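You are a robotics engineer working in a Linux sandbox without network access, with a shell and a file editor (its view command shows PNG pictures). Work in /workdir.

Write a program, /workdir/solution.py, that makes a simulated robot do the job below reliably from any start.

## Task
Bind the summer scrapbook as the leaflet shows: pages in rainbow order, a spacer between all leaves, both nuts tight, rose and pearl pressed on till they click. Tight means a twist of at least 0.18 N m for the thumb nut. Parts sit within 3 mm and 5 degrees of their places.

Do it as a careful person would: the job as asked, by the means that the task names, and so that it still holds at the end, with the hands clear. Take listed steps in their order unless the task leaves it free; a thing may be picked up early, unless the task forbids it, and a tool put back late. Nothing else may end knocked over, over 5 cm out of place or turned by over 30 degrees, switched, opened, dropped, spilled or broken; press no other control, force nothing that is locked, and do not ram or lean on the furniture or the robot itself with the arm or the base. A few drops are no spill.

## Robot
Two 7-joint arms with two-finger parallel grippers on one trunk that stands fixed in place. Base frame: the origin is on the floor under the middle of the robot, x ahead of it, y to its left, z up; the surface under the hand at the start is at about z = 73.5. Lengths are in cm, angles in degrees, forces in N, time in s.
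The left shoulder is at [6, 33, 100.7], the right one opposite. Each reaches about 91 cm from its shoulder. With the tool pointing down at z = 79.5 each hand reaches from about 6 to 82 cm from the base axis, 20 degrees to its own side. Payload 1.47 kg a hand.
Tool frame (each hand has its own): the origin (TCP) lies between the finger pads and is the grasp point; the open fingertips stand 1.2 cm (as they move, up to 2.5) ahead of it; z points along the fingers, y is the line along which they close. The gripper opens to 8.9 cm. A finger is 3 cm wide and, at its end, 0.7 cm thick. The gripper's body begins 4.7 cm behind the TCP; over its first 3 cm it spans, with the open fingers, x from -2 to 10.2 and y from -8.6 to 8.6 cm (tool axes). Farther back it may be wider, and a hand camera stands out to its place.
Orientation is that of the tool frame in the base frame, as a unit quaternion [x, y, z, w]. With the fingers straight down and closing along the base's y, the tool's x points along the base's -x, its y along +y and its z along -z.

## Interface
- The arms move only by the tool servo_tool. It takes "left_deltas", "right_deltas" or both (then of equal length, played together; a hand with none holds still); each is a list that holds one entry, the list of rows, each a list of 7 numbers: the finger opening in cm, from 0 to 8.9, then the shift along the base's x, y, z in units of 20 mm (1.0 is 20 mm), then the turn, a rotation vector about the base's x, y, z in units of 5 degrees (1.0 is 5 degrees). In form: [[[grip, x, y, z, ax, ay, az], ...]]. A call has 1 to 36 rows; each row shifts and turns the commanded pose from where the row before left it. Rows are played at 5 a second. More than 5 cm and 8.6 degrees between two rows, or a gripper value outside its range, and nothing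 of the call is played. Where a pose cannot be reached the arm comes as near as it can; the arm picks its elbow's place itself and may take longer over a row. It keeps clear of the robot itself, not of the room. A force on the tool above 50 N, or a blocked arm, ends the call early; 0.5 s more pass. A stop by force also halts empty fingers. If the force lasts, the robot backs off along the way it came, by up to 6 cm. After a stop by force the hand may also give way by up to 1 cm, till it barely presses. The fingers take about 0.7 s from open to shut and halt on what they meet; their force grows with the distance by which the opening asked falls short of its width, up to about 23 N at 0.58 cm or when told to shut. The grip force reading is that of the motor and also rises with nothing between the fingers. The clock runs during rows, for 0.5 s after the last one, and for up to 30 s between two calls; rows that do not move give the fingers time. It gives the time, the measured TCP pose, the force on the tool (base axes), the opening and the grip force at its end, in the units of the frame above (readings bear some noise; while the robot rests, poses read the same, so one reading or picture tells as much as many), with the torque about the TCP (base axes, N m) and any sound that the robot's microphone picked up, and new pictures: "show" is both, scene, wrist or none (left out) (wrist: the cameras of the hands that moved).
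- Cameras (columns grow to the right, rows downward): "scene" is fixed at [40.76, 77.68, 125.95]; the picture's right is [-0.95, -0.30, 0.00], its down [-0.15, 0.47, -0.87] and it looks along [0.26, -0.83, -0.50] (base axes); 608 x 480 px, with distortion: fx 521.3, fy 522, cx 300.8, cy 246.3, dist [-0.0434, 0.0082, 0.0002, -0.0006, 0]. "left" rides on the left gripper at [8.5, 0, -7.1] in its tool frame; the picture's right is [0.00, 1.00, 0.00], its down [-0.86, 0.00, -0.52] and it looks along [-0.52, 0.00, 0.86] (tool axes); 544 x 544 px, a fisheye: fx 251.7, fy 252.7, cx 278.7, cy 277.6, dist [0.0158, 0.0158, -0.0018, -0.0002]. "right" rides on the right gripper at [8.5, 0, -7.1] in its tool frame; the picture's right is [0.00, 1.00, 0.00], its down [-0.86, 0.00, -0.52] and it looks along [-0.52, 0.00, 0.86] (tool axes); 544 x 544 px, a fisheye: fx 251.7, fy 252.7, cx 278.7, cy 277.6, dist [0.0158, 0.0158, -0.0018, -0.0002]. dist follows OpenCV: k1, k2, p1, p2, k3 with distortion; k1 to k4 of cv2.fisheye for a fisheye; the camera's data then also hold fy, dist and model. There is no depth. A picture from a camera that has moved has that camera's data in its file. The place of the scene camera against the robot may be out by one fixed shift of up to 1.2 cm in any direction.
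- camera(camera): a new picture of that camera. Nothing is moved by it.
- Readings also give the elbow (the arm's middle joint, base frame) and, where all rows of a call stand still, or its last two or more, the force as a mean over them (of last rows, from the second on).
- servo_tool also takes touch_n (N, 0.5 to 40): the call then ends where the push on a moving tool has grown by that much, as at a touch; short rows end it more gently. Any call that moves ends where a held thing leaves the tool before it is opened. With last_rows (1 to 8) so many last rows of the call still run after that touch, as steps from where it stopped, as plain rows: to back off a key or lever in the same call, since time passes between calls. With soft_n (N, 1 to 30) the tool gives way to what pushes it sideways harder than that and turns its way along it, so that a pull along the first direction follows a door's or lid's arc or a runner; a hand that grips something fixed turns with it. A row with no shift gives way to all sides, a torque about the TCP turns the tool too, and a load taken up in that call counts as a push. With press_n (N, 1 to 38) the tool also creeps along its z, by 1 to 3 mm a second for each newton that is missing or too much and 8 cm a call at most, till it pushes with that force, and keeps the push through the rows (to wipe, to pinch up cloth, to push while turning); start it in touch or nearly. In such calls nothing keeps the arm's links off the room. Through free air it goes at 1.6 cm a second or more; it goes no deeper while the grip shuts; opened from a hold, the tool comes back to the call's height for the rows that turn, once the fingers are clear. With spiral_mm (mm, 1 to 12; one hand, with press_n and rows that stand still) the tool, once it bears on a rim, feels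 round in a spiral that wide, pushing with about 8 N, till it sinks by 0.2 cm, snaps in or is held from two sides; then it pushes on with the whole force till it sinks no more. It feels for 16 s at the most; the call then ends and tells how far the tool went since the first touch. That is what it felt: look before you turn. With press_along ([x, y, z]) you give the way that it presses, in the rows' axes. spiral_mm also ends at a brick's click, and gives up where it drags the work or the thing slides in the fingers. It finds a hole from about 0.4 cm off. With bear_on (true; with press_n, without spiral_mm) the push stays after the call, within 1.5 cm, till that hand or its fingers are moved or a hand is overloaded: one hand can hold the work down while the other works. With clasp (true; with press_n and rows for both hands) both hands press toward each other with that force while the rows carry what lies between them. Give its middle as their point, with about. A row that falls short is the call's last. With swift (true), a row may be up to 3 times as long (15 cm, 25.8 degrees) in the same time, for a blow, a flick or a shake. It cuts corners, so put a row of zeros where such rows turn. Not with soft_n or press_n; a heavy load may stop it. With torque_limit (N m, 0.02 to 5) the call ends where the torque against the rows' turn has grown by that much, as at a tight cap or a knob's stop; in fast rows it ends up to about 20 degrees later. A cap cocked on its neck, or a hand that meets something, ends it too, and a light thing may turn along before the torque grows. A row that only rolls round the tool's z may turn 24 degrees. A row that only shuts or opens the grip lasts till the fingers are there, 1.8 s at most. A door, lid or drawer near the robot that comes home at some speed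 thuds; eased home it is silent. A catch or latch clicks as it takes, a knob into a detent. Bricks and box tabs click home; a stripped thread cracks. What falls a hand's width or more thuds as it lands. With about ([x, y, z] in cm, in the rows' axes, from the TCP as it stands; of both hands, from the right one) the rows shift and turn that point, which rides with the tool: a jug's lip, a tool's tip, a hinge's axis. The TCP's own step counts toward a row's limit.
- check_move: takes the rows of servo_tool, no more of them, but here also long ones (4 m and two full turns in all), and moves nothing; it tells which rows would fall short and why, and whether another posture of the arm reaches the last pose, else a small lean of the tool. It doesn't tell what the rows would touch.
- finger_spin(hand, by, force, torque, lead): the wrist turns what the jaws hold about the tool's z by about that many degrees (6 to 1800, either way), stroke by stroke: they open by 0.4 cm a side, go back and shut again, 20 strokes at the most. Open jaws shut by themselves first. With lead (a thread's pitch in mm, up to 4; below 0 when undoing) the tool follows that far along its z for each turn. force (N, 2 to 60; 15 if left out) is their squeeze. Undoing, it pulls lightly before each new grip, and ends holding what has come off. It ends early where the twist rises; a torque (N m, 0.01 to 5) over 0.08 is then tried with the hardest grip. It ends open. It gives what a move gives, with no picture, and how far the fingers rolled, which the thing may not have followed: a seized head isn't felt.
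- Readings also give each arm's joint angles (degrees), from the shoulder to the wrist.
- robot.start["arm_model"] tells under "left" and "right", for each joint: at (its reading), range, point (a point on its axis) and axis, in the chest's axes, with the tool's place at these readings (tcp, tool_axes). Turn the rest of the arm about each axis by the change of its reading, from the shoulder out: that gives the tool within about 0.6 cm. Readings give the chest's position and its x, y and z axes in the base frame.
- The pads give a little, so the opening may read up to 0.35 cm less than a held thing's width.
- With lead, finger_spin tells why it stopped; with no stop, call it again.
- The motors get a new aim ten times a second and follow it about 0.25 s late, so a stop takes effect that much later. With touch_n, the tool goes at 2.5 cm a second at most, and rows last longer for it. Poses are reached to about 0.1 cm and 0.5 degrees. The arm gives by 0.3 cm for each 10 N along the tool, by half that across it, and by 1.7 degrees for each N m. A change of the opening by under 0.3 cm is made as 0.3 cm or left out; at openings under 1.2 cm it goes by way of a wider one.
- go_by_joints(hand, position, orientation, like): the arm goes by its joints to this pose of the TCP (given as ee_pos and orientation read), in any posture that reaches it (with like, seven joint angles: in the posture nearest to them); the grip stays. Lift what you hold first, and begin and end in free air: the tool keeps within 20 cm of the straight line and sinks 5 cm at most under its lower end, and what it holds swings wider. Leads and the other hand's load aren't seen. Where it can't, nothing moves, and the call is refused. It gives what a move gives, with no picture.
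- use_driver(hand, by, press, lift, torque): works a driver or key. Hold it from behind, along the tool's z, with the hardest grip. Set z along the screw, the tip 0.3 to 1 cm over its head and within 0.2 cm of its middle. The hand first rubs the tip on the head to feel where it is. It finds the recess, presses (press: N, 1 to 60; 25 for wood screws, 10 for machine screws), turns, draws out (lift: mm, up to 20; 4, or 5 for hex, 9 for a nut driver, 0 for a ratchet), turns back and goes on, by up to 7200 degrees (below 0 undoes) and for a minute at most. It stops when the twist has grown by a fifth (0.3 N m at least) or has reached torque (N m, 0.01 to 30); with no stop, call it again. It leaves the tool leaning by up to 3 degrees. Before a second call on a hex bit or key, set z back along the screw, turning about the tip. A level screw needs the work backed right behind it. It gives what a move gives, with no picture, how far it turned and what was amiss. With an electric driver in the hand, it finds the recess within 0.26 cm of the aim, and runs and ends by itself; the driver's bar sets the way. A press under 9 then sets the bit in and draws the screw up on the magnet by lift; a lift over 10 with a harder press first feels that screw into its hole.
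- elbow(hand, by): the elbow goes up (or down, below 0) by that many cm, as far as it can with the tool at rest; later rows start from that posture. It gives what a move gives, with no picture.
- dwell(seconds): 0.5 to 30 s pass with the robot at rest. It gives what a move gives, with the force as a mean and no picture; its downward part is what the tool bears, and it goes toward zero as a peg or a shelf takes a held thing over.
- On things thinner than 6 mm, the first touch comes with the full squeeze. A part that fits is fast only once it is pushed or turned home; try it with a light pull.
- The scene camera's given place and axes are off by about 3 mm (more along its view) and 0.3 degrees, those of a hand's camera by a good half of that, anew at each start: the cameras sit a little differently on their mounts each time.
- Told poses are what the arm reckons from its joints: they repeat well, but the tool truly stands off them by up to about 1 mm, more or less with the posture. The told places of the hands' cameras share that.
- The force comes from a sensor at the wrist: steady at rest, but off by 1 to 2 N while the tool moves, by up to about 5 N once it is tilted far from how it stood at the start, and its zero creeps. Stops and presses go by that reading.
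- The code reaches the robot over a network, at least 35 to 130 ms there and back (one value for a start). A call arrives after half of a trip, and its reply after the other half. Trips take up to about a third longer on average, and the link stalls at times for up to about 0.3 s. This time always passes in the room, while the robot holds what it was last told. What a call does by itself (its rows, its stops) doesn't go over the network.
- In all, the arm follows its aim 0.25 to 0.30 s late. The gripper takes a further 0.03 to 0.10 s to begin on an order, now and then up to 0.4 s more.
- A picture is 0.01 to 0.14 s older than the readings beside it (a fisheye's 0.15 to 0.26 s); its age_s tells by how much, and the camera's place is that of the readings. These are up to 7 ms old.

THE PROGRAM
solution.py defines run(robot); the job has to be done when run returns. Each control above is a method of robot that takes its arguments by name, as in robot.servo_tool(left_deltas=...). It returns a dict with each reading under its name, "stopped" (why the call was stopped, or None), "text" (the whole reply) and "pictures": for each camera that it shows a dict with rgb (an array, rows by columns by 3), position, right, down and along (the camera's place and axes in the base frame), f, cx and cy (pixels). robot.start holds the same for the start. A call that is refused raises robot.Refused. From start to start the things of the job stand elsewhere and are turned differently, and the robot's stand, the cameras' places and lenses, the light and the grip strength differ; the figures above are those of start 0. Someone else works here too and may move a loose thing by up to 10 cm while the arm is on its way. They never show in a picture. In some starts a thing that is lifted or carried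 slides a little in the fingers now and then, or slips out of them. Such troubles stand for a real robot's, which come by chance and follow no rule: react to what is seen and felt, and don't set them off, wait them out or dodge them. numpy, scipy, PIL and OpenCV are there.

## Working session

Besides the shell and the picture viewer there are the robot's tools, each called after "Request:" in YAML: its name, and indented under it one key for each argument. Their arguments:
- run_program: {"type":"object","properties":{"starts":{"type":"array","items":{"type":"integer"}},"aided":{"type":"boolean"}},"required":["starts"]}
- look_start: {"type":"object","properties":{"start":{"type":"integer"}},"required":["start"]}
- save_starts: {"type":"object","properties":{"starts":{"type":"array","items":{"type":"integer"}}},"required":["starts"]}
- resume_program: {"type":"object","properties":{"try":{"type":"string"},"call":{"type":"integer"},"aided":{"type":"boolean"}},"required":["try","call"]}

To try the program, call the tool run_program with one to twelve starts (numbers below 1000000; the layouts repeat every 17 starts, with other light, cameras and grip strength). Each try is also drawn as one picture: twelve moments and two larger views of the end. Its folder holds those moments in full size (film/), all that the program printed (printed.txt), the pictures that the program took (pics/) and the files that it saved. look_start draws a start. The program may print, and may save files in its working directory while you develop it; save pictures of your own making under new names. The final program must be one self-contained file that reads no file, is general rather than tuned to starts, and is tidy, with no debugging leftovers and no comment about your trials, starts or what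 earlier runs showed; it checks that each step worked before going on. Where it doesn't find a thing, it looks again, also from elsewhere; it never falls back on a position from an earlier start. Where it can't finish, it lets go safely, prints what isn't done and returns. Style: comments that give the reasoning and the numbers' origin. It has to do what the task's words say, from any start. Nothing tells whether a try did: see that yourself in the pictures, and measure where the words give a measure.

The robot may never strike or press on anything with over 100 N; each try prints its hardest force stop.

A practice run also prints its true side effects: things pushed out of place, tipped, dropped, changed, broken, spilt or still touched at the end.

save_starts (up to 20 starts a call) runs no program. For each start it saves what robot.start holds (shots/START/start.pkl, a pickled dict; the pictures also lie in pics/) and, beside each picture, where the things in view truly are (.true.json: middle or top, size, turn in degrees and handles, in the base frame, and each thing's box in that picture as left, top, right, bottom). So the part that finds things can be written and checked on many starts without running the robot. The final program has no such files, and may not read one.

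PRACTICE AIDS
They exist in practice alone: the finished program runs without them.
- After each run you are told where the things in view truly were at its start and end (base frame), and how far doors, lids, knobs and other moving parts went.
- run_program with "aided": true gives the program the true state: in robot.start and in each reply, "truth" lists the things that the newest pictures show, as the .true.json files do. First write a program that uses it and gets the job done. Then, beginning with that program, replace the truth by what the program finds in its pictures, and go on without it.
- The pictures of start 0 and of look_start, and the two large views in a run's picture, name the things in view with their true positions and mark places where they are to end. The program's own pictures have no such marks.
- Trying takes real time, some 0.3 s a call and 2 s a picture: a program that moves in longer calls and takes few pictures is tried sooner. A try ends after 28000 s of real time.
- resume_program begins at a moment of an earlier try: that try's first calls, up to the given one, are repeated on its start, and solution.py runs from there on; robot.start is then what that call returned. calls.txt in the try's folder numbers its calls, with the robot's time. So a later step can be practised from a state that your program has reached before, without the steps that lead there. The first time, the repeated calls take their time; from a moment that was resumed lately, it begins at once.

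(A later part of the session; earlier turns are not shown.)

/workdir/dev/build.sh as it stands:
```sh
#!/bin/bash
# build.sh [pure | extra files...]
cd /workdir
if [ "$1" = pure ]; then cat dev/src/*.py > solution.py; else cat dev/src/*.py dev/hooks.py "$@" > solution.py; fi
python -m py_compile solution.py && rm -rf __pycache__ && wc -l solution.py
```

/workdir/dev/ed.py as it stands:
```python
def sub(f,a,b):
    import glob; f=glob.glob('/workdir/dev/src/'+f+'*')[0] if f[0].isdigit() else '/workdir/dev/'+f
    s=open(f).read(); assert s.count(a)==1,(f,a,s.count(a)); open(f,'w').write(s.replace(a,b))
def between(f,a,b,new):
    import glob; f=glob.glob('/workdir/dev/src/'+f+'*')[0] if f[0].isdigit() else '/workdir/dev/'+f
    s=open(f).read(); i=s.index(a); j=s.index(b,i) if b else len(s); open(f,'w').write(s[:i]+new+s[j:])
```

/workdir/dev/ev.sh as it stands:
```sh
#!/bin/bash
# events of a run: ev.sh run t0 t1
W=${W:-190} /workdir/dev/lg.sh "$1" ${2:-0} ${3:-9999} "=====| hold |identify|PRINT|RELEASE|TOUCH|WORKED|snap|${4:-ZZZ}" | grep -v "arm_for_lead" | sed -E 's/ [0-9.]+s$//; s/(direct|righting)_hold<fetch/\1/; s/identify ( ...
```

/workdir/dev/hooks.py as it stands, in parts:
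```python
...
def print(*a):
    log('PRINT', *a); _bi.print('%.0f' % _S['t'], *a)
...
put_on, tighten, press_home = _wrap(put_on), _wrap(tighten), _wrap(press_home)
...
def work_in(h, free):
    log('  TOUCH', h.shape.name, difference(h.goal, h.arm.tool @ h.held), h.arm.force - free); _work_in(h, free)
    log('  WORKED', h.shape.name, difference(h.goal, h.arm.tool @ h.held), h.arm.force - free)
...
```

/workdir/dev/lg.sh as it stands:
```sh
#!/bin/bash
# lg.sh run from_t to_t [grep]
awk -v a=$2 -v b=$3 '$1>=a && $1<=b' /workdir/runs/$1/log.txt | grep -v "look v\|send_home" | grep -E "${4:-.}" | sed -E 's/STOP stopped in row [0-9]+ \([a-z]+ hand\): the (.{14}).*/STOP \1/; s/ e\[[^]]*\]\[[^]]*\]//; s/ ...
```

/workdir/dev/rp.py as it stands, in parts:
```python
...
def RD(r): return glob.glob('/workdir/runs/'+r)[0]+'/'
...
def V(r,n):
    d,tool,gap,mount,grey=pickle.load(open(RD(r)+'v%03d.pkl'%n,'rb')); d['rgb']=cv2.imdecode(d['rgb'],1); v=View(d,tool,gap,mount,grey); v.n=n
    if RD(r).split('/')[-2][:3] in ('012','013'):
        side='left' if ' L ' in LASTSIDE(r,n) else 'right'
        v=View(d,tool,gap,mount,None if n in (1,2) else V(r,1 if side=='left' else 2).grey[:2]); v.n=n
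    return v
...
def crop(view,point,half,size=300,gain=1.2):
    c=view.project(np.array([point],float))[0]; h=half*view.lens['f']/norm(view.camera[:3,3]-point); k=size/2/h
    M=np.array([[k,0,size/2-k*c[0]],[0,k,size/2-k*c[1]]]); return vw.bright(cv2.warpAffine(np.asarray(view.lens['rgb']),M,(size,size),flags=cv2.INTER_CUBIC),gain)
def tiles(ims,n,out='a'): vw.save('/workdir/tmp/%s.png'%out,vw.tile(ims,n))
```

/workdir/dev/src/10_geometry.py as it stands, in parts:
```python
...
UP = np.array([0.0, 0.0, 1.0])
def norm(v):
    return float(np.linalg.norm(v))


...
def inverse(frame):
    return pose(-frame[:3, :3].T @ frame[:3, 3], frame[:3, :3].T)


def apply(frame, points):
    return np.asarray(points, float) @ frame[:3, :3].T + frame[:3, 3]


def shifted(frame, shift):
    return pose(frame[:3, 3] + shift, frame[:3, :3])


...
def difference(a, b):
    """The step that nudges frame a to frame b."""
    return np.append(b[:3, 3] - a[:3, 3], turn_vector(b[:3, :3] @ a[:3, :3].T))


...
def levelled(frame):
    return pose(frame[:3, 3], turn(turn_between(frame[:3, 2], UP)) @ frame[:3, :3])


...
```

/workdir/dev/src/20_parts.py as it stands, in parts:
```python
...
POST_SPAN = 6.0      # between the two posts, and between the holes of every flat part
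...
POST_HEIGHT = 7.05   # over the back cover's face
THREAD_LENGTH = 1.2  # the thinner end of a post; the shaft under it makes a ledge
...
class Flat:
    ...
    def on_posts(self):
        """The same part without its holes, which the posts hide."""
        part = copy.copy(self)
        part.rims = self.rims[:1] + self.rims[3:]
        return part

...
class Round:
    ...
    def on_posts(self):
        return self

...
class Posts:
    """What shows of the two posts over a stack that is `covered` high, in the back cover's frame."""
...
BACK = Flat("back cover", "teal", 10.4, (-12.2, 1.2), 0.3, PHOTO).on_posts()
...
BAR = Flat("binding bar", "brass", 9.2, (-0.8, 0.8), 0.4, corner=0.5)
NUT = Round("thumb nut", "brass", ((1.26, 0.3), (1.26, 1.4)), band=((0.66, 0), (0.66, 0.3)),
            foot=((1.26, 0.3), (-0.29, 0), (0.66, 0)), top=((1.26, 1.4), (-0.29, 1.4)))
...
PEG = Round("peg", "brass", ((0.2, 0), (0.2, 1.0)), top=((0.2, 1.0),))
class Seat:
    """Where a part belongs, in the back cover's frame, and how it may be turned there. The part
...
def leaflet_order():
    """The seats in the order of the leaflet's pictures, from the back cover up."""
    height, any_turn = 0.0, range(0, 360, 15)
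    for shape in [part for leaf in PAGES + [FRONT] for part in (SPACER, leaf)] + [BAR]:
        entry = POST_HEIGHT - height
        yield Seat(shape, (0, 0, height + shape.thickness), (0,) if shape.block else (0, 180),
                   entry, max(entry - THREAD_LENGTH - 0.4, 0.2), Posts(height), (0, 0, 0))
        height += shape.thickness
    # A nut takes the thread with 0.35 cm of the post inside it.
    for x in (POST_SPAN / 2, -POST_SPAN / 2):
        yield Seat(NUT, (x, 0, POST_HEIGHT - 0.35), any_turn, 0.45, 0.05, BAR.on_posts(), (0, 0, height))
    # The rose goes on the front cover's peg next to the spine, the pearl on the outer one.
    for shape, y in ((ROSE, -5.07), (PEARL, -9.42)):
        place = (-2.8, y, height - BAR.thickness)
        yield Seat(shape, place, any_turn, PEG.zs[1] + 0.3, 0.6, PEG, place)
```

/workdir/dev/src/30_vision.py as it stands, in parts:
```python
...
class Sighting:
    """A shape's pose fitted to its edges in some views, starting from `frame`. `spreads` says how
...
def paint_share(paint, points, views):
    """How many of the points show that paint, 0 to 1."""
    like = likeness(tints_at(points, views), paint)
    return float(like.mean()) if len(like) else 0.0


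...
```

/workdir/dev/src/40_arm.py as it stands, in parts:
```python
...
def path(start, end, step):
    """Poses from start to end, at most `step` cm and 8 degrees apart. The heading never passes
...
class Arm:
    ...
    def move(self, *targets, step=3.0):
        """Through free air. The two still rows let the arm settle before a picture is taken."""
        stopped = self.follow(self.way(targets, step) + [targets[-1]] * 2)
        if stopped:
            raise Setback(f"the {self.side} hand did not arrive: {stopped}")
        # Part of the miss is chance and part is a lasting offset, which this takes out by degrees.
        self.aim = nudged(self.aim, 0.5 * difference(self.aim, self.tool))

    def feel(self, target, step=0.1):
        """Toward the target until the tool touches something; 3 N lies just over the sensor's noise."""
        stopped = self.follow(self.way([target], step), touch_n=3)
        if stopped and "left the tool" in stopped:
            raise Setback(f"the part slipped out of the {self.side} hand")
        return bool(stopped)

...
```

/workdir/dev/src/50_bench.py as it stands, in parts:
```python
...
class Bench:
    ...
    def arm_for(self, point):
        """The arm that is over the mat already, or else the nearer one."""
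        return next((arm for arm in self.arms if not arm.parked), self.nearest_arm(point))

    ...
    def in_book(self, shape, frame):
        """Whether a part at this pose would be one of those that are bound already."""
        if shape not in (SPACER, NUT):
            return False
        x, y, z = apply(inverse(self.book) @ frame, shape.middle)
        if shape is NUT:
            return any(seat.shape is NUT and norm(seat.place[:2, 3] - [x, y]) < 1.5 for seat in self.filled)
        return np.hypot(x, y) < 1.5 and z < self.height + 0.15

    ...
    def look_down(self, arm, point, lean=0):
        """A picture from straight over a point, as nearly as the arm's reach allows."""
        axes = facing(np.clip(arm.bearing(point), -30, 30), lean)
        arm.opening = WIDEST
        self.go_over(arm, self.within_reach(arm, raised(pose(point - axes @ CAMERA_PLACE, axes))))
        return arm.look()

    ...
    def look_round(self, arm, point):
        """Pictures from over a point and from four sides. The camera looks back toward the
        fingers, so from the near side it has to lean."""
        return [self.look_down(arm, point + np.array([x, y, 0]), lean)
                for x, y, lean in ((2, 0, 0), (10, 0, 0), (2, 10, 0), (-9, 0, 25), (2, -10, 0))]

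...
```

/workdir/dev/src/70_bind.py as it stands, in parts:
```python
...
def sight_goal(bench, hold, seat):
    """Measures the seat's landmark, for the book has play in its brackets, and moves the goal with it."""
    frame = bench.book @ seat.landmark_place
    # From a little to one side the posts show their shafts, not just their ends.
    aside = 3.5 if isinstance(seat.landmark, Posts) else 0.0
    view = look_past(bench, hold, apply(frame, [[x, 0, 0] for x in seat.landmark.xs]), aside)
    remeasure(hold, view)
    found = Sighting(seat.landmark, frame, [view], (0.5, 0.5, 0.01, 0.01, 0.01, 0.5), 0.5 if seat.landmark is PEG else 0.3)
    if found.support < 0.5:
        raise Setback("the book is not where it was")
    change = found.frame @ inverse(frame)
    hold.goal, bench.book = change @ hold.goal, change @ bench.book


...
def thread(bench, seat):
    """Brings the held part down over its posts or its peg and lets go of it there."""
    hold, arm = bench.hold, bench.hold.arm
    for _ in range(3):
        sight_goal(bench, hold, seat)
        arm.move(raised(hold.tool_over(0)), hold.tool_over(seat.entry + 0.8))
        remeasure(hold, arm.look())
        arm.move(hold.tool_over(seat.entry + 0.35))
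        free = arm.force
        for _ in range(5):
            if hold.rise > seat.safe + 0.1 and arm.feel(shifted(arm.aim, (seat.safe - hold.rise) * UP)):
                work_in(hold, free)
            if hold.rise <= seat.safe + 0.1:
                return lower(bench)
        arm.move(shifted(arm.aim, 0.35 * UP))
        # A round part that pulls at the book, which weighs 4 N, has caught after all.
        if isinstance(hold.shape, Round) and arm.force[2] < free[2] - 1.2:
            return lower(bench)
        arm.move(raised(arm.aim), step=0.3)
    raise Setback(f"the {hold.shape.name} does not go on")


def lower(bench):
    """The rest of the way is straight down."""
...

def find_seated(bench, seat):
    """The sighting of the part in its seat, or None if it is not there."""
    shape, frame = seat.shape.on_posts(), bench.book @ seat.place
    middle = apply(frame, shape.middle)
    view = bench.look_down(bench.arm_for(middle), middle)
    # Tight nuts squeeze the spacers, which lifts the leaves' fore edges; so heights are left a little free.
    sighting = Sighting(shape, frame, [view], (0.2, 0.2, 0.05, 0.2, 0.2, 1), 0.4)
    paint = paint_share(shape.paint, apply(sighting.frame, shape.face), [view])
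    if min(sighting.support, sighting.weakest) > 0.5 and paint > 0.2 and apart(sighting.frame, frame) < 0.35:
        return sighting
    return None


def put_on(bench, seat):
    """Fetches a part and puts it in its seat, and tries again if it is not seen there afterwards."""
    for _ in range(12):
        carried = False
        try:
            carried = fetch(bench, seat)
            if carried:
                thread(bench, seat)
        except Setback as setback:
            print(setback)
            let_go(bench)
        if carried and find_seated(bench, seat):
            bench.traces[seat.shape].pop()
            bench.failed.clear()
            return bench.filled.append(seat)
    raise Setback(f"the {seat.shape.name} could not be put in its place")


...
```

Request:
run_program:
  starts: [52,53,55,56,57,58]

```text
start 52: the program ran to its end; ended at 1525 s after 798 calls; force stops 0; side effects: none; picture: runs/037_start52/film.png
truly, at the start (base frame, cm): spacer strip middle [67.5, 39.1, 75.5], turned -90.0 degrees; scrapbook page middle [53.5, 33.6, 75.7], turned -90.0 degrees; spacer strip middle [67.5, 35.5, 75.5], turned -90.0 degrees; scrapbook page middle [53.5, -15.4, 75.7], turned -90.0 degrees; spacer strip middle [67.5, 31.9, 75.5], turned -90.0 degrees; scrapbook page middle [53.5, 17.6, 75.7], turned -90.0 degrees; spacer strip middle [67.5, 28.3, 75.5], turned -90.0 degrees; scrapbook page middle [53.5, -31.4, 75.7], turned -90.0 degrees; spacer strip middle [67.5, -28.9, 75.5], turned -90.0 degrees; scrapbook page middle [53.0, 1.1, 75.7], turned -90.0 degrees; spacer strip middle [67.5, -32.5, 75.5], turned -90.0 degrees; scrapbook page middle [66.3, 17.6, 75.7], turned -90.0 degrees; spacer strip middle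 [67.5, -36.1, 75.5], turned -90.0 degrees; scrapbook front cover middle [66.3, -15.0, 75.9], turned -90.0 degrees; binding bar middle [67.5, -25.3, 75.4], turned -90.0 degrees; thumb nut middle [75.2, 33.0, 75.1], turned 68.0 degrees
truly, at the end (base frame, cm): scrapbook page middle [66.4, 1.2, 75.8], turned -90.0 degrees; scrapbook page middle [66.4, 1.2, 76.6], turned -90.0 degrees; scrapbook page middle [66.4, 1.2, 77.4], turned -90.0 degrees; spacer strip middle [66.4, 7.1, 77.4], turned -90.0 degrees; scrapbook page middle [66.4, 1.2, 78.2], turned -90.0 degrees; scrapbook page middle [66.4, 1.2, 79.0], turned -90.0 degrees; scrapbook page middle [66.4, 1.2, 79.9], turned -90.0 degrees; scrapbook front cover middle [66.3, 1.6, 80.9], turned -90.0 degrees; binding bar middle [66.3, 7.2, 80.6], turned -90.0 degrees; thumb nut middle [69.4, 7.1, 81.5], turned -51.0 degrees; thumb nut middle [63.4, 7.1, 81.5], turned -31.0 degrees; rose stud middle [63.6, 2.1, 81.4], turned -123.0 degrees; pearl stud middle [63.5, -2.3, 81.6], turned -85.0 degrees; blue shorts middle [64.7, 63.4, 76.7], its own corners (two of the hem, then the upper outer ends) [[60.2, 64.8, 73.6], [61.5, 52.1, 73.6], [72.4, 51.7, 74.1], [74.8, 64.7, 73.8]], the middle of its top edge [67.3, 55.7, 73.6], 19% lying open
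550 the left hand did not arrive: stopped in row 5 (left hand): the held thing left the tool; the commanded pose is now the measured one
1397 the rose has moved
1525 The scrapbook is bound.

start 53: the program ran to its end; ended at 1334 s after 681 calls; force stops 0; side effects: none; picture: runs/037_start53/film.png
truly, at the start (base frame, cm): spacer strip middle [67.5, 29.1, 75.5], turned -90.0 degrees; scrapbook page middle [53.5, 23.6, 75.7], turned -90.0 degrees; spacer strip middle [67.5, 25.5, 75.5], turned -90.0 degrees; scrapbook page middle [53.5, -25.4, 75.7], turned -90.0 degrees; spacer strip middle [67.5, 21.9, 75.5], turned -90.0 degrees; scrapbook page middle [53.5, 7.6, 75.7], turned -90.0 degrees; spacer strip middle [67.5, 18.3, 75.5], turned -90.0 degrees; scrapbook page middle [53.5, -41.4, 75.7], turned -90.0 degrees; spacer strip middle [67.5, -38.9, 75.5], turned -90.0 degrees; scrapbook page middle [53.0, -8.9, 75.7], turned -90.0 degrees; spacer strip middle [67.5, -42.5, 75.5], turned -90.0 degrees; scrapbook page middle [66.3, 7.6, 75.7], turned -90.0 degrees; spacer strip middle [67.5, -46.1, 75.5], turned -90.0 degrees; scrapbook front cover middle [71.2, -28.9, 75.8], turned -3.0 degrees; binding bar middle [67.5, -35.3, 75.4], turned -90.0 degrees; thumb nut middle [76.5, 21.5, 75.1], turned -90.0 degrees
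truly, at the end (base frame, cm): scrapbook page middle [66.4, -8.9, 75.8], turned -89.0 degrees; scrapbook page middle [66.4, -8.9, 76.6], turned -89.0 degrees; scrapbook page middle [66.5, -8.8, 77.4], turned -90.0 degrees; scrapbook page middle [66.4, -8.8, 78.2], turned -90.0 degrees; scrapbook page middle [66.4, -8.9, 79.0], turned -90.0 degrees; scrapbook page middle [66.3, -8.8, 79.9], turned -90.0 degrees; scrapbook front cover middle [66.4, -8.4, 80.9], turned -90.0 degrees; binding bar middle [66.3, -2.9, 80.6], turned -90.0 degrees; thumb nut middle [69.4, -3.0, 81.5], turned 166.0 degrees; thumb nut middle [63.4, -3.0, 81.5], turned -51.0 degrees; rose stud middle [63.6, -8.0, 81.4], turned -37.0 degrees; pearl stud middle [63.6, -12.4, 81.6], turned 101.0 degrees; blue shorts middle [64.7, 53.4, 76.7], its own corners (two of the hem, then the upper outer ends) [[60.2, 54.8, 73.6], [61.5, 42.1, 73.6], [72.4, 41.7, 74.1], [74.8, 54.7, 73.8]], the middle of its top edge [67.3, 45.7, 73.6], 19% lying open
1334 The scrapbook is bound.

start 55: the program ran to its end; ended at 1755 s after 995 calls; force stops 0; side effects: none; picture: runs/037_start55/film.png
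truly, at the start (base frame, cm): spacer strip middle [67.5, 34.1, 75.5], turned -90.0 degrees; scrapbook page middle [53.5, 28.6, 75.7], turned -90.0 degrees; spacer strip middle [67.5, 30.5, 75.5], turned -90.0 degrees; scrapbook page middle [53.5, -20.4, 75.7], turned -90.0 degrees; spacer strip middle [67.5, 26.9, 75.5], turned -90.0 degrees; scrapbook page middle [53.5, 12.6, 75.7], turned -90.0 degrees; spacer strip middle [67.5, 23.3, 75.5], turned -90.0 degrees; scrapbook page middle [53.5, -36.4, 75.7], turned -90.0 degrees; spacer strip middle [67.5, -33.9, 75.5], turned -90.0 degrees; scrapbook page middle [53.0, -3.9, 75.7], turned -90.0 degrees; spacer strip middle [67.5, -37.5, 75.5], turned -90.0 degrees; scrapbook page middle [66.3, 12.6, 75.7], turned -90.0 degrees; spacer strip middle [67.5, -41.1, 75.5], turned -90.0 degrees; scrapbook front cover middle [66.3, -20.0, 75.9], turned -90.0 degrees; binding bar middle [67.5, -30.3, 75.4], turned -90.0 degrees; thumb nut middle [76.0, 27.4, 75.1], turned 61.0 degrees
truly, at the end (base frame, cm): scrapbook page middle [65.7, -2.5, 76.2], turned -86.0 degrees; scrapbook page middle [65.8, -2.5, 77.0], turned -86.0 degrees; scrapbook page middle [65.7, -2.5, 77.8], turned -86.0 degrees; scrapbook page middle [65.7, -2.5, 78.6], turned -86.0 degrees; scrapbook page middle [65.7, -2.5, 79.3], turned -86.0 degrees; scrapbook page middle [65.7, -2.5, 80.1], turned -86.0 degrees; scrapbook front cover middle [65.7, -2.1, 81.2], turned -86.0 degrees; binding bar middle [65.3, 3.5, 81.1], turned -86.0 degrees; thumb nut middle [59.8, 19.6, 75.1], turned -23.0 degrees; thumb nut middle [60.1, 14.2, 75.1], turned -13.0 degrees; rose stud middle [80.8, -33.1, 74.2], turned 144.0 degrees; pearl stud middle [76.2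, -17.6, 75.1], turned 139.0 degrees; blue shorts middle [64.7, 58.4, 76.7], its own corners (two of the hem, then the upper outer ends) [[60.2, 59.8, 73.6], [61.5, 47.1, 73.6], [72.4, 46.7, 74.1], [74.8, 59.7, 73.8]], the middle of its top edge [67.3, 50.7, 73.6], 19% lying open
1128 the book is not where it was
1172 the book is not where it was
1216 the book is not where it was
1239 the fingers do not get down beside the thumb nut
1308 the book is not where it was
1353 the book is not where it was
1398 the book is not where it was
1443 the book is not where it was
1488 the book is not where it was
1533 the book is not where it was
1654 the book is not where it was
1749 the thumb nut could not be put in its place
1755 Not done: tighten the thumb nut, tighten the thumb nut, put on the rose, press home the rose, put on the pearl, press home the pearl.

start 56: the program ran to its end; ended at 1507 s after 778 calls; force stops 0; side effects: none; picture: runs/037_start56/film.png
truly, at the start (base frame, cm): spacer strip middle [67.5, 29.1, 75.5], turned -90.0 degrees; scrapbook page middle [53.5, 23.6, 75.7], turned -90.0 degrees; spacer strip middle [67.5, 25.5, 75.5], turned -90.0 degrees; scrapbook page middle [53.5, -25.4, 75.7], turned -90.0 degrees; spacer strip middle [67.5, 21.9, 75.5], turned -90.0 degrees; scrapbook page middle [53.5, 7.6, 75.7], turned -90.0 degrees; spacer strip middle [67.5, 18.3, 75.5], turned -90.0 degrees; scrapbook page middle [53.5, -41.4, 75.7], turned -90.0 degrees; spacer strip middle [67.5, -38.9, 75.5], turned -90.0 degrees; scrapbook page middle [53.0, -8.9, 75.7], turned -90.0 degrees; spacer strip middle [67.5, -42.5, 75.5], turned -90.0 degrees; scrapbook page middle [66.3, 7.6, 75.7], turned -90.0 degrees;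 spacer strip middle [67.5, -46.1, 75.5], turned -90.0 degrees; scrapbook front cover middle [69.7, -26.1, 75.9], turned 161.0 degrees; binding bar middle [67.5, -35.3, 75.4], turned -90.0 degrees; thumb nut middle [75.5, 20.5, 75.1], turned -22.0 degrees
truly, at the end (base frame, cm): scrapbook page middle [66.4, -8.9, 75.8], turned -90.0 degrees; scrapbook page middle [66.4, -8.9, 76.6], turned -90.0 degrees; scrapbook page middle [66.4, -8.9, 77.4], turned -90.0 degrees; scrapbook page middle [66.4, -8.9, 78.2], turned -90.0 degrees; scrapbook page middle [66.4, -8.9, 79.0], turned -90.0 degrees; scrapbook page middle [66.4, -8.9, 79.9], turned -90.0 degrees; scrapbook front cover middle [66.3, -8.4, 80.9], turned -90.0 degrees; binding bar middle [66.3, -2.9, 80.6], turned -90.0 degrees; thumb nut middle [69.4, -3.0, 81.5], turned -102.0 degrees; thumb nut middle [63.4, -3.0, 81.5], turned -102.0 degrees; rose stud middle [63.5, -8.0, 81.4], turned -30.0 degrees; blue shorts middle [64.7, 53.4, 76.7], its own corners (two of the hem, then the upper outer ends) [[60.2, 54.8, 73.6], [61.5, 42.1, 73.6], [72.4, 41.7, 74.1], [74.8, 54.7, 73.8]], the middle of its top edge [67.3, 45.7, 73.6], 19% lying open
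154 the right hand did not arrive: stopped in row 6 (right hand): the held thing left the tool; the commanded pose is now the measured one
1507 The scrapbook is bound.

start 57: the program ran to its end; ended at 1629 s after 830 calls; force stops 0; side effects: none; picture: runs/037_start57/film.png
truly, at the start (base frame, cm): spacer strip middle [67.5, 19.1, 75.5], turned -90.0 degrees; scrapbook page middle [53.5, 13.6, 75.7], turned -90.0 degrees; spacer strip middle [67.5, 15.5, 75.5], turned -90.0 degrees; scrapbook page middle [53.5, -35.4, 75.7], turned -90.0 degrees; spacer strip middle [67.5, 11.9, 75.5], turned -90.0 degrees; scrapbook page middle [53.5, -2.4, 75.7], turned -90.0 degrees; spacer strip middle [67.5, 8.3, 75.5], turned -90.0 degrees; scrapbook page middle [53.5, -51.4, 75.7], turned -90.0 degrees; spacer strip middle [67.5, -48.9, 75.5], turned -90.0 degrees; scrapbook page middle [53.0, -18.9, 75.7], turned -90.0 degrees; spacer strip middle [67.5, -52.5, 75.5], turned -90.0 degrees; scrapbook page middle [66.3, -2.4, 75.7], turned -90.0 degrees; spacer strip middle [67.5, -56.1, 75.5], turned -90.0 degrees; scrapbook front cover middle [66.3, -35.0, 75.9], turned -90.0 degrees; binding bar middle [67.5, -45.3, 75.4], turned -90.0 degrees; thumb nut middle [76.5, 11.5, 75.1], turned -90.0 degrees
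truly, at the end (base frame, cm): spacer strip middle [66.3, -12.9, 75.1], turned -89.0 degrees; scrapbook page middle [66.4, -18.8, 75.8], turned -89.0 degrees; spacer strip middle [66.3, -12.9, 75.9], turned -89.0 degrees; scrapbook page middle [66.5, -18.8, 76.6], turned -89.0 degrees; spacer strip middle [66.4, -12.9, 76.6], turned -90.0 degrees; scrapbook page middle [66.5, -18.8, 77.4], turned -89.0 degrees; spacer strip middle [66.4, -13.0, 77.4], turned -90.0 degrees; scrapbook page middle [66.4, -18.8, 78.2], turned -90.0 degrees; spacer strip middle [66.4, -13.0, 78.2], turned -90.0 degrees; scrapbook page middle [66.4, -18.8, 79.0], turned -90.0 degrees; spacer strip middle [66.3, -13.0, 79.0], turned -90.0 degrees; scrapbook page middle [66.4, -18.8, 79.9], turned -90.0 degrees; spacer strip middle [66.3, -13.0, 79.7], turned -90.0 degrees; scrapbook front cover middle [66.3, -18.3, 80.9], turned -90.0 degrees; binding bar middle [66.3, -12.9, 80.6], turned -90.0 degrees; thumb nut middle [69.3, -12.9, 81.5], turned -163.0 degrees
214 the right hand did not arrive: stopped in row 5 (right hand): the held thing left the tool; the commanded pose is now the measured one
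513 the right hand did not arrive: stopped in row 14 (right hand): the held thing left the tool; the commanded pose is now the measured one
1629 The scrapbook is bound.

start 58: the program ran to its end; ended at 1429 s after 712 calls; force stops 0; side effects: none; picture: runs/037_start58/film.png
truly, at the start (base frame, cm): spacer strip middle [67.5, 24.1, 75.5], turned -90.0 degrees; scrapbook page middle [53.5, 18.6, 75.7], turned -90.0 degrees; spacer strip middle [67.5, 20.5, 75.5], turned -90.0 degrees; scrapbook page middle [53.5, -30.4, 75.7], turned -90.0 degrees; spacer strip middle [67.5, 16.9, 75.5], turned -90.0 degrees; scrapbook page middle [53.5, 2.6, 75.7], turned -90.0 degrees; spacer strip middle [67.5, 13.3, 75.5], turned -90.0 degrees; scrapbook page middle [53.5, -46.4, 75.7], turned -90.0 degrees; spacer strip middle [67.5, -43.9, 75.5], turned -90.0 degrees; scrapbook page middle [53.0, -13.9, 75.7], turned -90.0 degrees; spacer strip middle [67.5, -47.5, 75.5], turned -90.0 degrees; scrapbook page middle [66.3, 2.6, 75.7], turned -90.0 degrees; spacer strip middle [67.5, -51.1, 75.5], turned -90.0 degrees; scrapbook front cover middle [66.3, -30.0, 75.9], turned -90.0 degrees; binding bar middle [67.5, -40.3, 75.4], turned -90.0 degrees; thumb nut middle [76.5, 16.5, 75.1], turned -90.0 degrees
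truly, at the end (base frame, cm): scrapbook page middle [66.4, -13.8, 75.8], turned -90.0 degrees; scrapbook page middle [66.4, -13.9, 76.6], turned -90.0 degrees; scrapbook page middle [66.4, -13.8, 77.4], turned -90.0 degrees; scrapbook page middle [66.4, -13.8, 78.2], turned -90.0 degrees; scrapbook page middle [66.4, -13.8, 79.0], turned -90.0 degrees; scrapbook page middle [66.3, -13.8, 79.9], turned -90.0 degrees; scrapbook front cover middle [66.3, -13.4, 80.9], turned -90.0 degrees; binding bar middle [66.3, -7.9, 80.6], turned -90.0 degrees; thumb nut middle [69.3, -7.9, 81.5], turned -155.0 degrees; thumb nut middle [63.3, -7.9, 81.5], turned -154.0 degrees; rose stud middle [63.5, -12.9, 81.4], turned 144.0 degrees; pearl stud middle [63.5, -17.3, 81.6], turned 48.0 degrees; blue shorts middle [64.7, 48.4, 76.7], its own corners (two of the hem, then the upper outer ends) [[60.2, 49.8, 73.6], [61.5, 37.1, 73.6], [72.4, 36.7, 74.1], [74.8, 49.7, 73.8]], the middle of its top edge [67.3, 40.7, 73.6], 19% lying open
247 the right hand did not arrive: stopped in row 9 (right hand): the held thing left the tool; the commanded pose is now the measured one
1429 The scrapbook is bound.
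```

```bash
cd /workdir/dev; W=150 ./ev.sh '037_start55' 0 1130 | tail -22 | cut -c1-150; python - <<'EOF'
from rp import *
import re
n=len(glob.glob(RD('037_start56')+'v*.pkl')); print(n)
L=open(RD('037_start55')+'log.txt').read().split('PRINT the book is not')[0]; m=int(re.findall(r'look v(\d+)',L)[-1]); print(m)
tiles([crop(V('037_start56',n-1),np.array([66,-8,81]),10,400),crop(V('037_start55',m),np.array([66,-2,80]),12,400)],2)
EOF
grep -c snap ../runs/037_*/log.txt
```

```text
 904.5 id thumb nut v123 [64.2 2.5 82.3] FOUND [64.24 2.54 81.99] t1 s0.96 w0.94 m0.53
 904.5 hold righting thumb nut left w 2.53 cost 0.5+0.1 from [64.24 2.54 83.97] [-0. 0. -26.] to [60. 14.02 77.08] [1. 0. -26.] tilt 1>0 0.
 930.5 RELEASE thumb nut [0.01 0.01 -0.02 0.27 0.19 0. ] [0.3 -0.3 0.9]
 942.0 id thumb nut v129 [60. 14.1 74.9] FOUND [59.98 14.04 75.06] t1 s1.00 w1.00 m0.79
 942.0 hold direct thumb nut left w 2.52 cost 0.1+0.0 from [59.99 14.06 77.14] [-0. -0. -15.] to [63.45 2.36 84.2 ] [0. -0. -30.] tilt 0>0 
 964.5 TOUCH thumb nut [0.07 -0.01 0.49 0.12 -0.04 -0.16] [0. -0.3 1.1]
 971.3 WORKED thumb nut [0.42 0.19 -0.17 -0.3 -0.28 0.2 ] [-0.3 -0.2 1.1]
 972.1 RELEASE thumb nut [0.42 0.19 -0.17 -0.3 -0.28 0.2 ] [0.2 0.1 1.4]
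 984.8 id thumb nut v138 [64.2 2.6 83. ] FOUND [64.09 2.61 81.96] t1 s0.97 w0.94 m0.54
 984.8 hold righting thumb nut left w 2.53 cost 0.6+0.2 from [64.09 2.61 83.94] [-0. 0. -31.] to [60.11 14.07 77.07] [1. 1. -31.] tilt 1>0 
1010.8 RELEASE thumb nut [0.03 -0.01 -0.06 0.08 0.05 -0. ] [0.2 0. 0.6]
1022.4 id thumb nut v144 [60.1 14.1 74.8] FOUND [60.11 14.1 75.07] t2 s1.00 w1.00 m0.77
1022.4 hold direct thumb nut left w 2.52 cost 0.1+0.0 from [60.12 14.13 77.14] [-0. -0. -15.] to [63.67 2.44 84.2 ] [0. -0. -30.] tilt 0>0 
1046.0 TOUCH thumb nut [0.05 0.02 0.18 -0.26 -0.16 0.15] [0.5 0.2 0.2]
1058.4 WORKED thumb nut [0.67 0.62 -0.39 0.04 0.12 0.15] [0.2 0.8 3.7]
1059.6 RELEASE thumb nut [0.64 0.53 -0.34 -0.04 0.26 0.15] [0. 0.1 0.4]
1072.4 id thumb nut v153 [64.5 3.1 82.3] FOUND [64.51 3.02 81.99] t1 s0.96 w0.94 m0.55
1072.4 hold righting thumb nut left w 2.53 cost 0.9+0.2 from [64.51 3.02 83.96] [0. -0. -32.] to [60.02 14.23 77.07] [1. 0. -32.] tilt 1>0 
1098.6 RELEASE thumb nut [0.06 -0.03 -0.01 -0.05 0.19 0. ] [0.5 0. 1. ]
1110.2 id thumb nut v159 [60.1 14.2 75.3] FOUND [60.1 14.23 75.05] t1 s1.00 w1.00 m0.78
1110.2 hold direct thumb nut left w 2.52 cost 0.1+0.0 from [60.12 14.25 77.14] [0. -0. -15.] to [63.74 2.57 84.2 ] [0. -0. -29.] tilt 0>0 0
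1127.8 PRINT the book is not where it was
161
165
../runs/037_start52/log.txt:2
../runs/037_start53/log.txt:2
../runs/037_start55/log.txt:0
../runs/037_start56/log.txt:2
../runs/037_start57/log.txt:2
../runs/037_start58/log.txt:2
```

View /workdir/tmp/a.png

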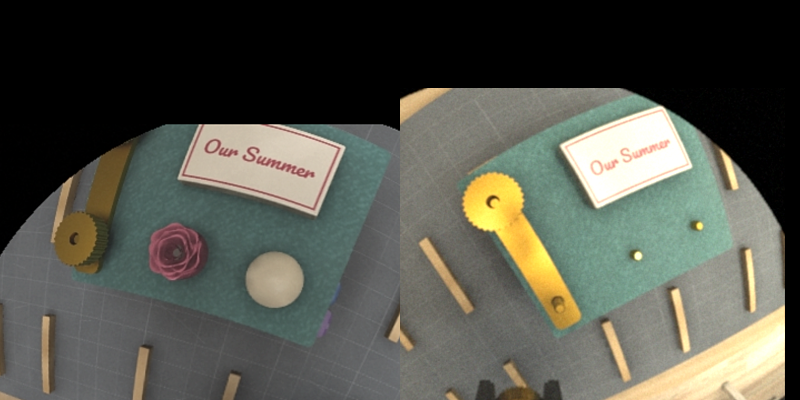

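```bash
cd /workdir/dev && for s in 52 53 55 56 57 58; do echo "-- $s: flats touched $(grep TOUCH ../runs/037_start$s/log.txt | grep -vc 'nut\|rose\|pearl')"; W=95 ./lg.sh 037_start$s 0 9999 "(TOUCH|WORKED) (thumb|rose|pearl)" | head -6; done; W=175 ./lg.sh 037_start55 690 835 "sight_goal<thread \[|find_seated|work_in" | grep -v remeasure | sed -E 's/rv\[[^]]*\]//; s/paint.*//' | head -12
```

```text
-- 52: flats touched 11
 901.8 TOUCH thumb nut [0.02 -0.02 0.24 -0.18 0.14 0.18] [-0.5 -0.2 0.4]
 909.3 WORKED thumb nut [-0.04 -0.03 -0.19 0.13 0.41 0.18] [0.6 -0.2 0.5]
-- 53: flats touched 1
1300.3 TOUCH pearl [-0. 0.03 0.63 -0.11 -0.11 0.06] [-0.1 -0.1 0.2]
1308.3 WORKED pearl [-0.05 -0.05 0.45 -0.01 -0.33 0.3 ] [0.1 0.2 0.5]
-- 55: flats touched 6
 752.0 TOUCH thumb nut [0.02 -0.04 0.24 -0.04 -0.05 0.13] [-0.3 0.5 0.1]
 759.6 WORKED thumb nut [-0.21 0.03 -0.24 0.15 -0.22 -0.45] [2.3 -0.2 -0.2]
 801.1 TOUCH thumb nut [0.02 -0.04 0.54 -0.21 -0.06 -0.03] [0.5 -0.1 0.7]
 806.7 WORKED thumb nut [-0.32 -0.07 -0.04 0.02 0.35 -0.03] [0.1 0.4 0.5]
 879.0 TOUCH thumb nut [0.01 -0.05 0.68 -0.17 -0.24 0.23] [-0.2 0.1 1. ]
 890.5 WORKED thumb nut [0.7 0.22 -0.42 -0.2 -0.36 0.12] [-0.2 0.1 0.8]
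-- 56: flats touched 2
 786.1 TOUCH thumb nut [-0.02 -0.05 0.46 -0.27 0.03 -0.2 ] [0. 0. 0.6]
 790.7 WORKED thumb nut [-0.24 0.03 -0.1 0.17 0.39 -0.06] [-0.2 -0.2 0.8]
-- 57: flats touched 11
 978.4 TOUCH thumb nut [0.01 0.03 0.25 0.08 -0.09 0.01] [0.2 0.1 0. ]
 984.0 WORKED thumb nut [-0.07 0.07 -0.11 -0.14 -0.62 0.13] [1.3 -0.5 0.6]
-- 58: flats touched 3
 777.8 TOUCH thumb nut [-0.05 0.03 0.36 0.17 -0.18 -0.12] [-0.4 0. 0.2]
 785.9 WORKED thumb nut [-0.15 0.19 -0.09 0.12 -0.15 0.71] [1.8 -0.8 -0.2]
 824.0 TOUCH thumb nut [-0.02 0.04 0.35 -0.08 -0.14 0.07] [-0.6 0.3 0.5]
 832.0 WORKED thumb nut [-0.03 0.09 -0.09 0.03 0.43 0.42] [1. -0.3 1. ]
 693.7 fit190 posts sight_goal<thread [87] [66.36 2.03 74.76]  yaw -0.2 d [0.04 -0.1 0. ] [-0. -0. 0.1] sup 0.92 weak 0.83 vis 1.00 
 709.0 fit195 binding bar find_seated<put_on [89] [66.35 2.07 80.91]  yaw -0.1 d [-0.01 0.04 0.05] [0. 0. 0.] sup 1.00 weak 1.00 vis 1.00 
 746.1 fit202 binding bar sight_goal<thread [96] [66.39 2.12 80.86]  yaw -0.1 d [0.03 0.09 0. ] [0. 0. 0.1] sup 1.00 weak 1.00 vis 1.00 
 758.6 #394 L command<work_in [69.38 1.99 84.21]  yaw -30.6 F [2.8, -0.7, 1.0] Tz 0.0 gap 2.55 26.6 STOP stopped in row 3 (left hand): it sank and bears again, or i
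 759.6 #395 L command<work_in [69.38 1.99 84.22]  yaw -30.6 F [2.4, -0.5, 0.1] Tz -0.01 gap 2.55 27.0 
 764.5 fit207 thumb nut find_seated<put_on [98] [69.26 2.05 81.47]  yaw -0.1 d [-0.13 -0.07 0.01] [0. 0. -0.] sup 0.94 weak 0.88 vis 1.00 
 795.9 fit214 binding bar sight_goal<thread [105] [66.61 2.08 80.86]  yaw 0.3 d [0.22 -0.04 0. ] [0. 0. 0.3] sup 0.71 weak 0.71 vis 1.00 
 805.7 #423 L command<work_in [63.43 1.92 84.27]  yaw -29.7 F [0.0, 0.5, 1.4] Tz -0.01 gap 2.55 26.4 STOP stopped in row 3 (left hand): it sank and bears again, or 
 806.7 #424 L command<work_in [63.43 1.92 84.27]  yaw -29.7 F [0.0, 0.2, 0.9] Tz -0.01 gap 2.55 26.3 
 811.7 fit219 thumb nut find_seated<put_on [107] [63.24 2.01 81.47]  yaw 0.3 d [-0.36 -0.06 0.01] [0. 0. -0.] sup 0.91 weak 0.82 vis 1.00 
```

```bash
cd /workdir/dev && cat > /tmp/e10.py <<'EOF'
import sys; sys.path.insert(0,'/workdir/dev')
from ed import *
between('20','    # A nut takes the thread','    # The rose goes','''    # A nut takes the thread with 0.35 cm of the post inside it. The first hides an end of the bar,
    # so it serves as the second's landmark itself.
    far, near = ((x, 0, POST_HEIGHT - 0.35) for x in (POST_SPAN / 2, -POST_SPAN / 2))
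    yield Seat(NUT, far, any_turn, 0.45, 0.05, BAR.on_posts(), (0, 0, height))
    yield Seat(NUT, near, any_turn, 0.45, 0.05, NUT, far)
''')
sub('70','''    found = Sighting(seat.landmark, frame, [view], (0.5, 0.5, 0.01, 0.01, 0.01, 0.5), 0.5 if seat.landmark is PEG else 0.3)
''','''    yaw, reach = (0.001, 0.5) if isinstance(seat.landmark, Round) else (0.5, 0.3)
    found = Sighting(seat.landmark, frame, [view], (0.5, 0.5, 0.01, 0.01, 0.01, yaw), reach)
''')
between('70','def find_seated','def put_on(','''def seen_in_seat(bench, seat, views):
    """The sighting of the part in its seat, or None if the views do not show it there."""
    shape, frame = seat.shape.on_posts(), bench.book @ seat.place
    # Tight nuts squeeze the spacers, which lifts the leaves' fore edges; so heights are left a little free.
    sighting = Sighting(shape, frame, views, (0.2, 0.2, 0.05, 0.2, 0.2, 1), 0.4)
    paint = paint_share(shape.paint, apply(sighting.frame, shape.face), views)
    # A round part that is not on its post or peg has to lie a whole radius from it.
    near = norm(difference(frame, sighting.frame)[:3]) < (0.8 if isinstance(shape, Round) else 0.4)
    return sighting if min(sighting.support, sighting.weakest) > 0.5 and paint > 0.2 and near else None


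def find_seated(bench, seat):
    """Looks whether a part is in its seat; if not, again from all sides, as the book may have been shifted."""
    middle = apply(bench.book @ seat.place, seat.shape.middle)
    arm = bench.arm_for(middle)
    sighting = seen_in_seat(bench, seat, [bench.look_down(arm, middle)])
    if sighting:
        return sighting
    views = bench.look_round(arm, apply(bench.book, BACK.middle))
    leaves = [(BACK, np.eye(4))] + [(s.shape.on_posts(), s.place) for s in bench.filled if s.shape.block]
    leaf, place = leaves[-1]
    fits = [Sighting(leaf, bench.book @ place, views, leaf.spreads, reach) for reach in (0.5, 1, 2)]
    top = max(fits, key=lambda s: s.support)
    if top.support > 0.75:
        bench.book = levelled(top.frame) @ inverse(place)
    return seen_in_seat(bench, seat, views)


''')
sub('50','''            return any(seat.shape is NUT and norm(seat.place[:2, 3] - [x, y]) < 1.5 for seat in self.filled)
''','''            return any(seat.shape is NUT and norm(seat.place[:2, 3] - [x, y]) < 1.5 for seat in self.filled)
''')
EOF
python /tmp/e10.py; for s in 52 57; do W=80 ./lg.sh 037_start$s 0 9999 "(TOUCH|WORKED) " | grep -v "nut\|rose\|pearl" | awk '{ $1=$1; print }' | sed -E 's/(\[[^ ]+ [^ ]+ [^ ]+) [^ ]+ [^ ]+ ([^] ]+) ?\].*/\1 \2]/' | paste - - | sed -E 's/\t[0-9.]+ WORKED [a-z ]+/ > /; s/TOUCH //'; done
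```

```text
335.4 spacer [0.05 -0.01 3.61 0.28] > [0.15 0.12 -0.01 -0.29]
378.0 green page [0.05 0.02 4.22 0.1] > [0.02 -0.01 4.06 -0.13]
388.2 green page [0.05 -0.01 3.04 -0.13] > [0.01 -0.07 2.83 -0.01]
469.7 blue page [0.08 -0.01 2.2 -0.24] > [0.02 -0.05 1.98 -0.24]
515.8 spacer [0.05 0.05 2.06 0.27] > [-0.09 0.03 0.03 -0.3]
595.9 violet page [0.04 -0.03 1.33 0.08] > [-0.04 -0.09 1.12 -0.15]
676.4 front cover [0.01 0.05 0.78 -0.12] > [-0.03 -0.01 0.61 -0.]
721.3 binding bar [0.02 0.01 0.31 -0.22] > [-0.2 -0.23 0.34 0.26]
744.6 binding bar [0.07 0.03 0.31 -0.04] > [-0.13 -0.09 0.33 0.55]
776.3 binding bar [-0.03 0.05 0.32 -0.09] > [0. 0.12 0.33 -0.1]
794.9 binding bar [-0.01 0.12 0.33 -0.1] > [-0.07 0.11 0.31 0.25]
165.1 red page [0.04 -0.01 6.68 -0.02] > [-0.01 -0. 6.68 -0.02]
173.6 red page [-0.01 -0.01 6.68 0.09] > [-0.09 0.05 6.66 0.21]
182.0 red page [-0.09 0.03 6.67 0.21] > [-0.02 0.01 6.66 -0.02]
190.4 red page [-0.02 -0.02 6.67 0.21] > [-0.06 0.04 6.66 -0.02]
199.0 red page [-0.08 0.03 6.68 0.09] > [-0.08 -0.01 6.63 -0.02]
338.9 orange page [0.06 -0.01 4.68 0.25] > [-0.06 -0.04 4.54 0.25]
433.7 yellow page [-0. 0.02 3.85 0.35] > [0. -0.07 3.61 -0.11]
477.3 spacer [0.01 -0.03 3.7 -0.04] > [0.13 -0.07 0.09 -1.07]
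552.1 green page [0.03 0.02 3.07 -0.15] > [0.01 -0.01 2.92 -0.04]
700.6 violet page [0.08 0.03 1.39 -0.06] > [0.02 -0.03 1.25 -0.17]
884.0 binding bar [0.01 0.01 0.38 -0.05] > [-0.11 -0.2 0.16 0.18]
```

```bash
cd /workdir/dev && W=170 ./lg.sh 037_start57 140 275 "fit|PRINT|RELEASE| hold direct_hold<fetch|identify" | sed -E 's/paint.*//; s/ vis.*//' | awk '!/remeasure/ || (n++%4==0)' | cut -c1-165 | head -24
```

```text
 144.1 fit14 red page recognise<inspect [20] [53.47 19.55 75.59] rv[0.1 -0. ] yaw 0.2 d [0.11 -0.28 0.27] [0.5 -1.8 -0.1] sup 0.99 weak 0.98
 144.1 hold direct_hold<fetch red page right w 7.00 cost 0.7+0.2 from [53.5 12.65 77.5 ] [0. -0. 0.] to [66.37 -19.83 77.56] [0. 0. 1.] tilt 0>0 0.0s
 150.0 fit15 red page last_look<pick_up [21] [53.5 19.52 75.66] rv[0.2 -0.1] yaw 0.1 d [0.02 -0.03 0.07] [0.2 -0.1 -0.1] sup 0.98 weak 0.97
 150.0 fit16 red page last_look<pick_up [20, 21] [53.48 19.54 75.64] rv[0.1 0.1] yaw 0.2 d [0. -0.01 0.05] [0.1 0.1 -0. ] sup 0.98 weak 0.97
 159.8 fit17 red page remeasure<sight_goal [22] [-0.06 -6.91 1.96] rv[0. 0.] yaw -0.4 d [-0. -0.01 0.07] [0. 0. -0.1] sup 0.96 weak 0.94
 159.8 fit21 posts sight_goal<thread [22] [66.28 -12.86 74.85] rv[0. 0.] yaw 0.8 d [-0.01 0.07 0. ] [0. 0. 0.1] sup 0.89 weak 0.81
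 162.1 fit22 red page remeasure<thread [23] [-0.06 -6.91 1.96] rv[0. 0.1] yaw -0.4 d [0. 0. 0.] [-0. 0.1 0. ] sup 0.82 weak 0.80
 211.9 fit26 red page remeasure<sight_goal [24] [0.04 -6.84 1.91] rv[-0. 0.5] yaw -0.3 d [-0. -0. -0.] [0. 0.1 -0. ] sup 0.75 weak 0.30
 211.9 fit30 posts sight_goal<thread [24] [66.27 -12.86 74.85] rv[0. 0.] yaw 0.6 d [-0.01 -0. 0. ] [0. 0. -0.2] sup 0.90 weak 0.81
 213.6 PRINT the right hand did not arrive: stopped in row 5 (right hand): the held thing left the tool; the commanded pose is now the measured one
 213.6 RELEASE red page [0.05 -0.02 8.66 -0.21 0.32 -0.08] [-0.1 -0.4 0.6]
 217.8 fit31 red page find_seated<put_on [25] [66.26 -13.23 75.69] rv[-0. -0.] yaw 0.4 d [-0.01 -0.37 0.04] [-0. -0. -0.1] sup 0.49 weak 0.35
 226.6 identify red page [26, 27, 28, 29, 30] [63.1 -17.2 79.3] FOUND [62.95 -17.15 79.23] t38 s0.89 w0.83 m0.59 0.5s
 226.6 hold direct_hold<fetch red page right w 7.00 cost 40.7+0.2 CRAMPED from [62.8 -19.57 79.81] [36. -11. 4.] to [66.34 -19.76 77.56] [0. 0. 1.] tilt 38>0 0.1s
 233.8 fit32 red page last_look<pick_up [31] [62.35 -12.96 82.3 ] rv[36.5 -10.8] yaw -0.5 d [0.03 -0.09 0.01] [0.1 0.1 -0. ] sup 0.91 weak 0.84
 233.8 fit33 red page last_look<pick_up [26, 27, 28, 29, 30, 31] [62.33 -12.87 82.27] rv[36.3 -10.7] yaw -0.4 d [0. -0.01 -0.01] [-0. 0.1 0. ] sup 0.88 weak 0.81
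 242.6 fit34 red page remeasure<sight_goal [32] [0.03 -6.92 1.78] rv[0.5 0.2] yaw -0.3 d [0.05 -0.02 -0.12] [0.2 0. -0.1] sup 0.94 weak 0.90
 242.6 fit38 posts sight_goal<thread [32] [66.27 -12.88 74.85] rv[0. 0.] yaw 0.5 d [-0. -0.02 0. ] [0. -0. -0.] sup 0.95 weak 0.90
 245.0 fit39 red page remeasure<thread [33] [0.03 -6.92 1.78] rv[0.5 0.1] yaw -0.3 d [-0. 0. -0.] [-0. -0.1 0. ] sup 0.94 weak 0.91
 256.9 RELEASE red page [0. 0.02 0.06 -0.05 -0. 0.13] [-0.1 -0.2 0.8]
 261.4 fit43 red page find_seated<put_on [34] [66.24 -12.82 75.66] rv[0. 0.] yaw 0.4 d [-0.03 0.06 0. ] [0. 0. -0.1] sup 0.97 weak 0.95
 269.9 fit44 spacer recognise<inspect [35] [67.51 15.58 75.8 ] rv[0. -0.] yaw 0.2 d [0.09 -0.3 0.21] [-0.2 0.3 0. ] sup 1.00 weak 1.00
 269.9 hold direct_hold<fetch spacer left w 1.60 cost 15.3+0.6 from [66.86 15.58 77.98] [0. -15. 0.] to [65.62 -12.89 78.44] [0. -15. 1.] tilt 0>0 0.0s
```

```bash
cd /workdir/dev && cat > /tmp/e11.py <<'EOF'
import sys; sys.path.insert(0,'/workdir/dev')
from ed import *
sub('20','''        yield Seat(shape, (0, 0, height + shape.thickness), (0,) if shape.block else (0, 180),
                   entry, max(entry - THREAD_LENGTH - 0.4, 0.2), Posts(height), (0, 0, 0))
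''','''        # Safe is past the ledge; the fingertips reach under the thin bar, though, and stop it sooner.
        safe = 0.4 if shape is BAR else max(entry - THREAD_LENGTH - 0.4, 0.2)
        yield Seat(shape, (0, 0, height + shape.thickness), (0,) if shape.block else (0, 180),
                   entry, safe, Posts(height), (0, 0, 0))
''')
between('70','        for _ in range(5):\n            if hold.rise','        arm.move(shifted(arm.aim, 0.35 * UP))','''        stops = []
        while sum(stop < hold.rise + 0.12 for stop in stops) < 3:
            if arm.feel(shifted(arm.aim, (seat.safe - hold.rise) * UP)) and hold.rise > seat.safe + 0.1:
                work_in(hold, free)
            if hold.rise <= seat.safe + 0.1:
                return lower(bench)
            stops.append(hold.rise)
''')
sub('70','''        arm.move(shifted(arm.aim, 0.35 * UP))
''','''        # It has stuck at one height three times, so it is lifted and aimed anew.
        arm.move(shifted(arm.aim, 0.35 * UP))
''')
EOF
python /tmp/e11.py; ./build.sh; rm -rf src_bak3; cp -r src src_bak3
```

```text
1781 solution.py
```

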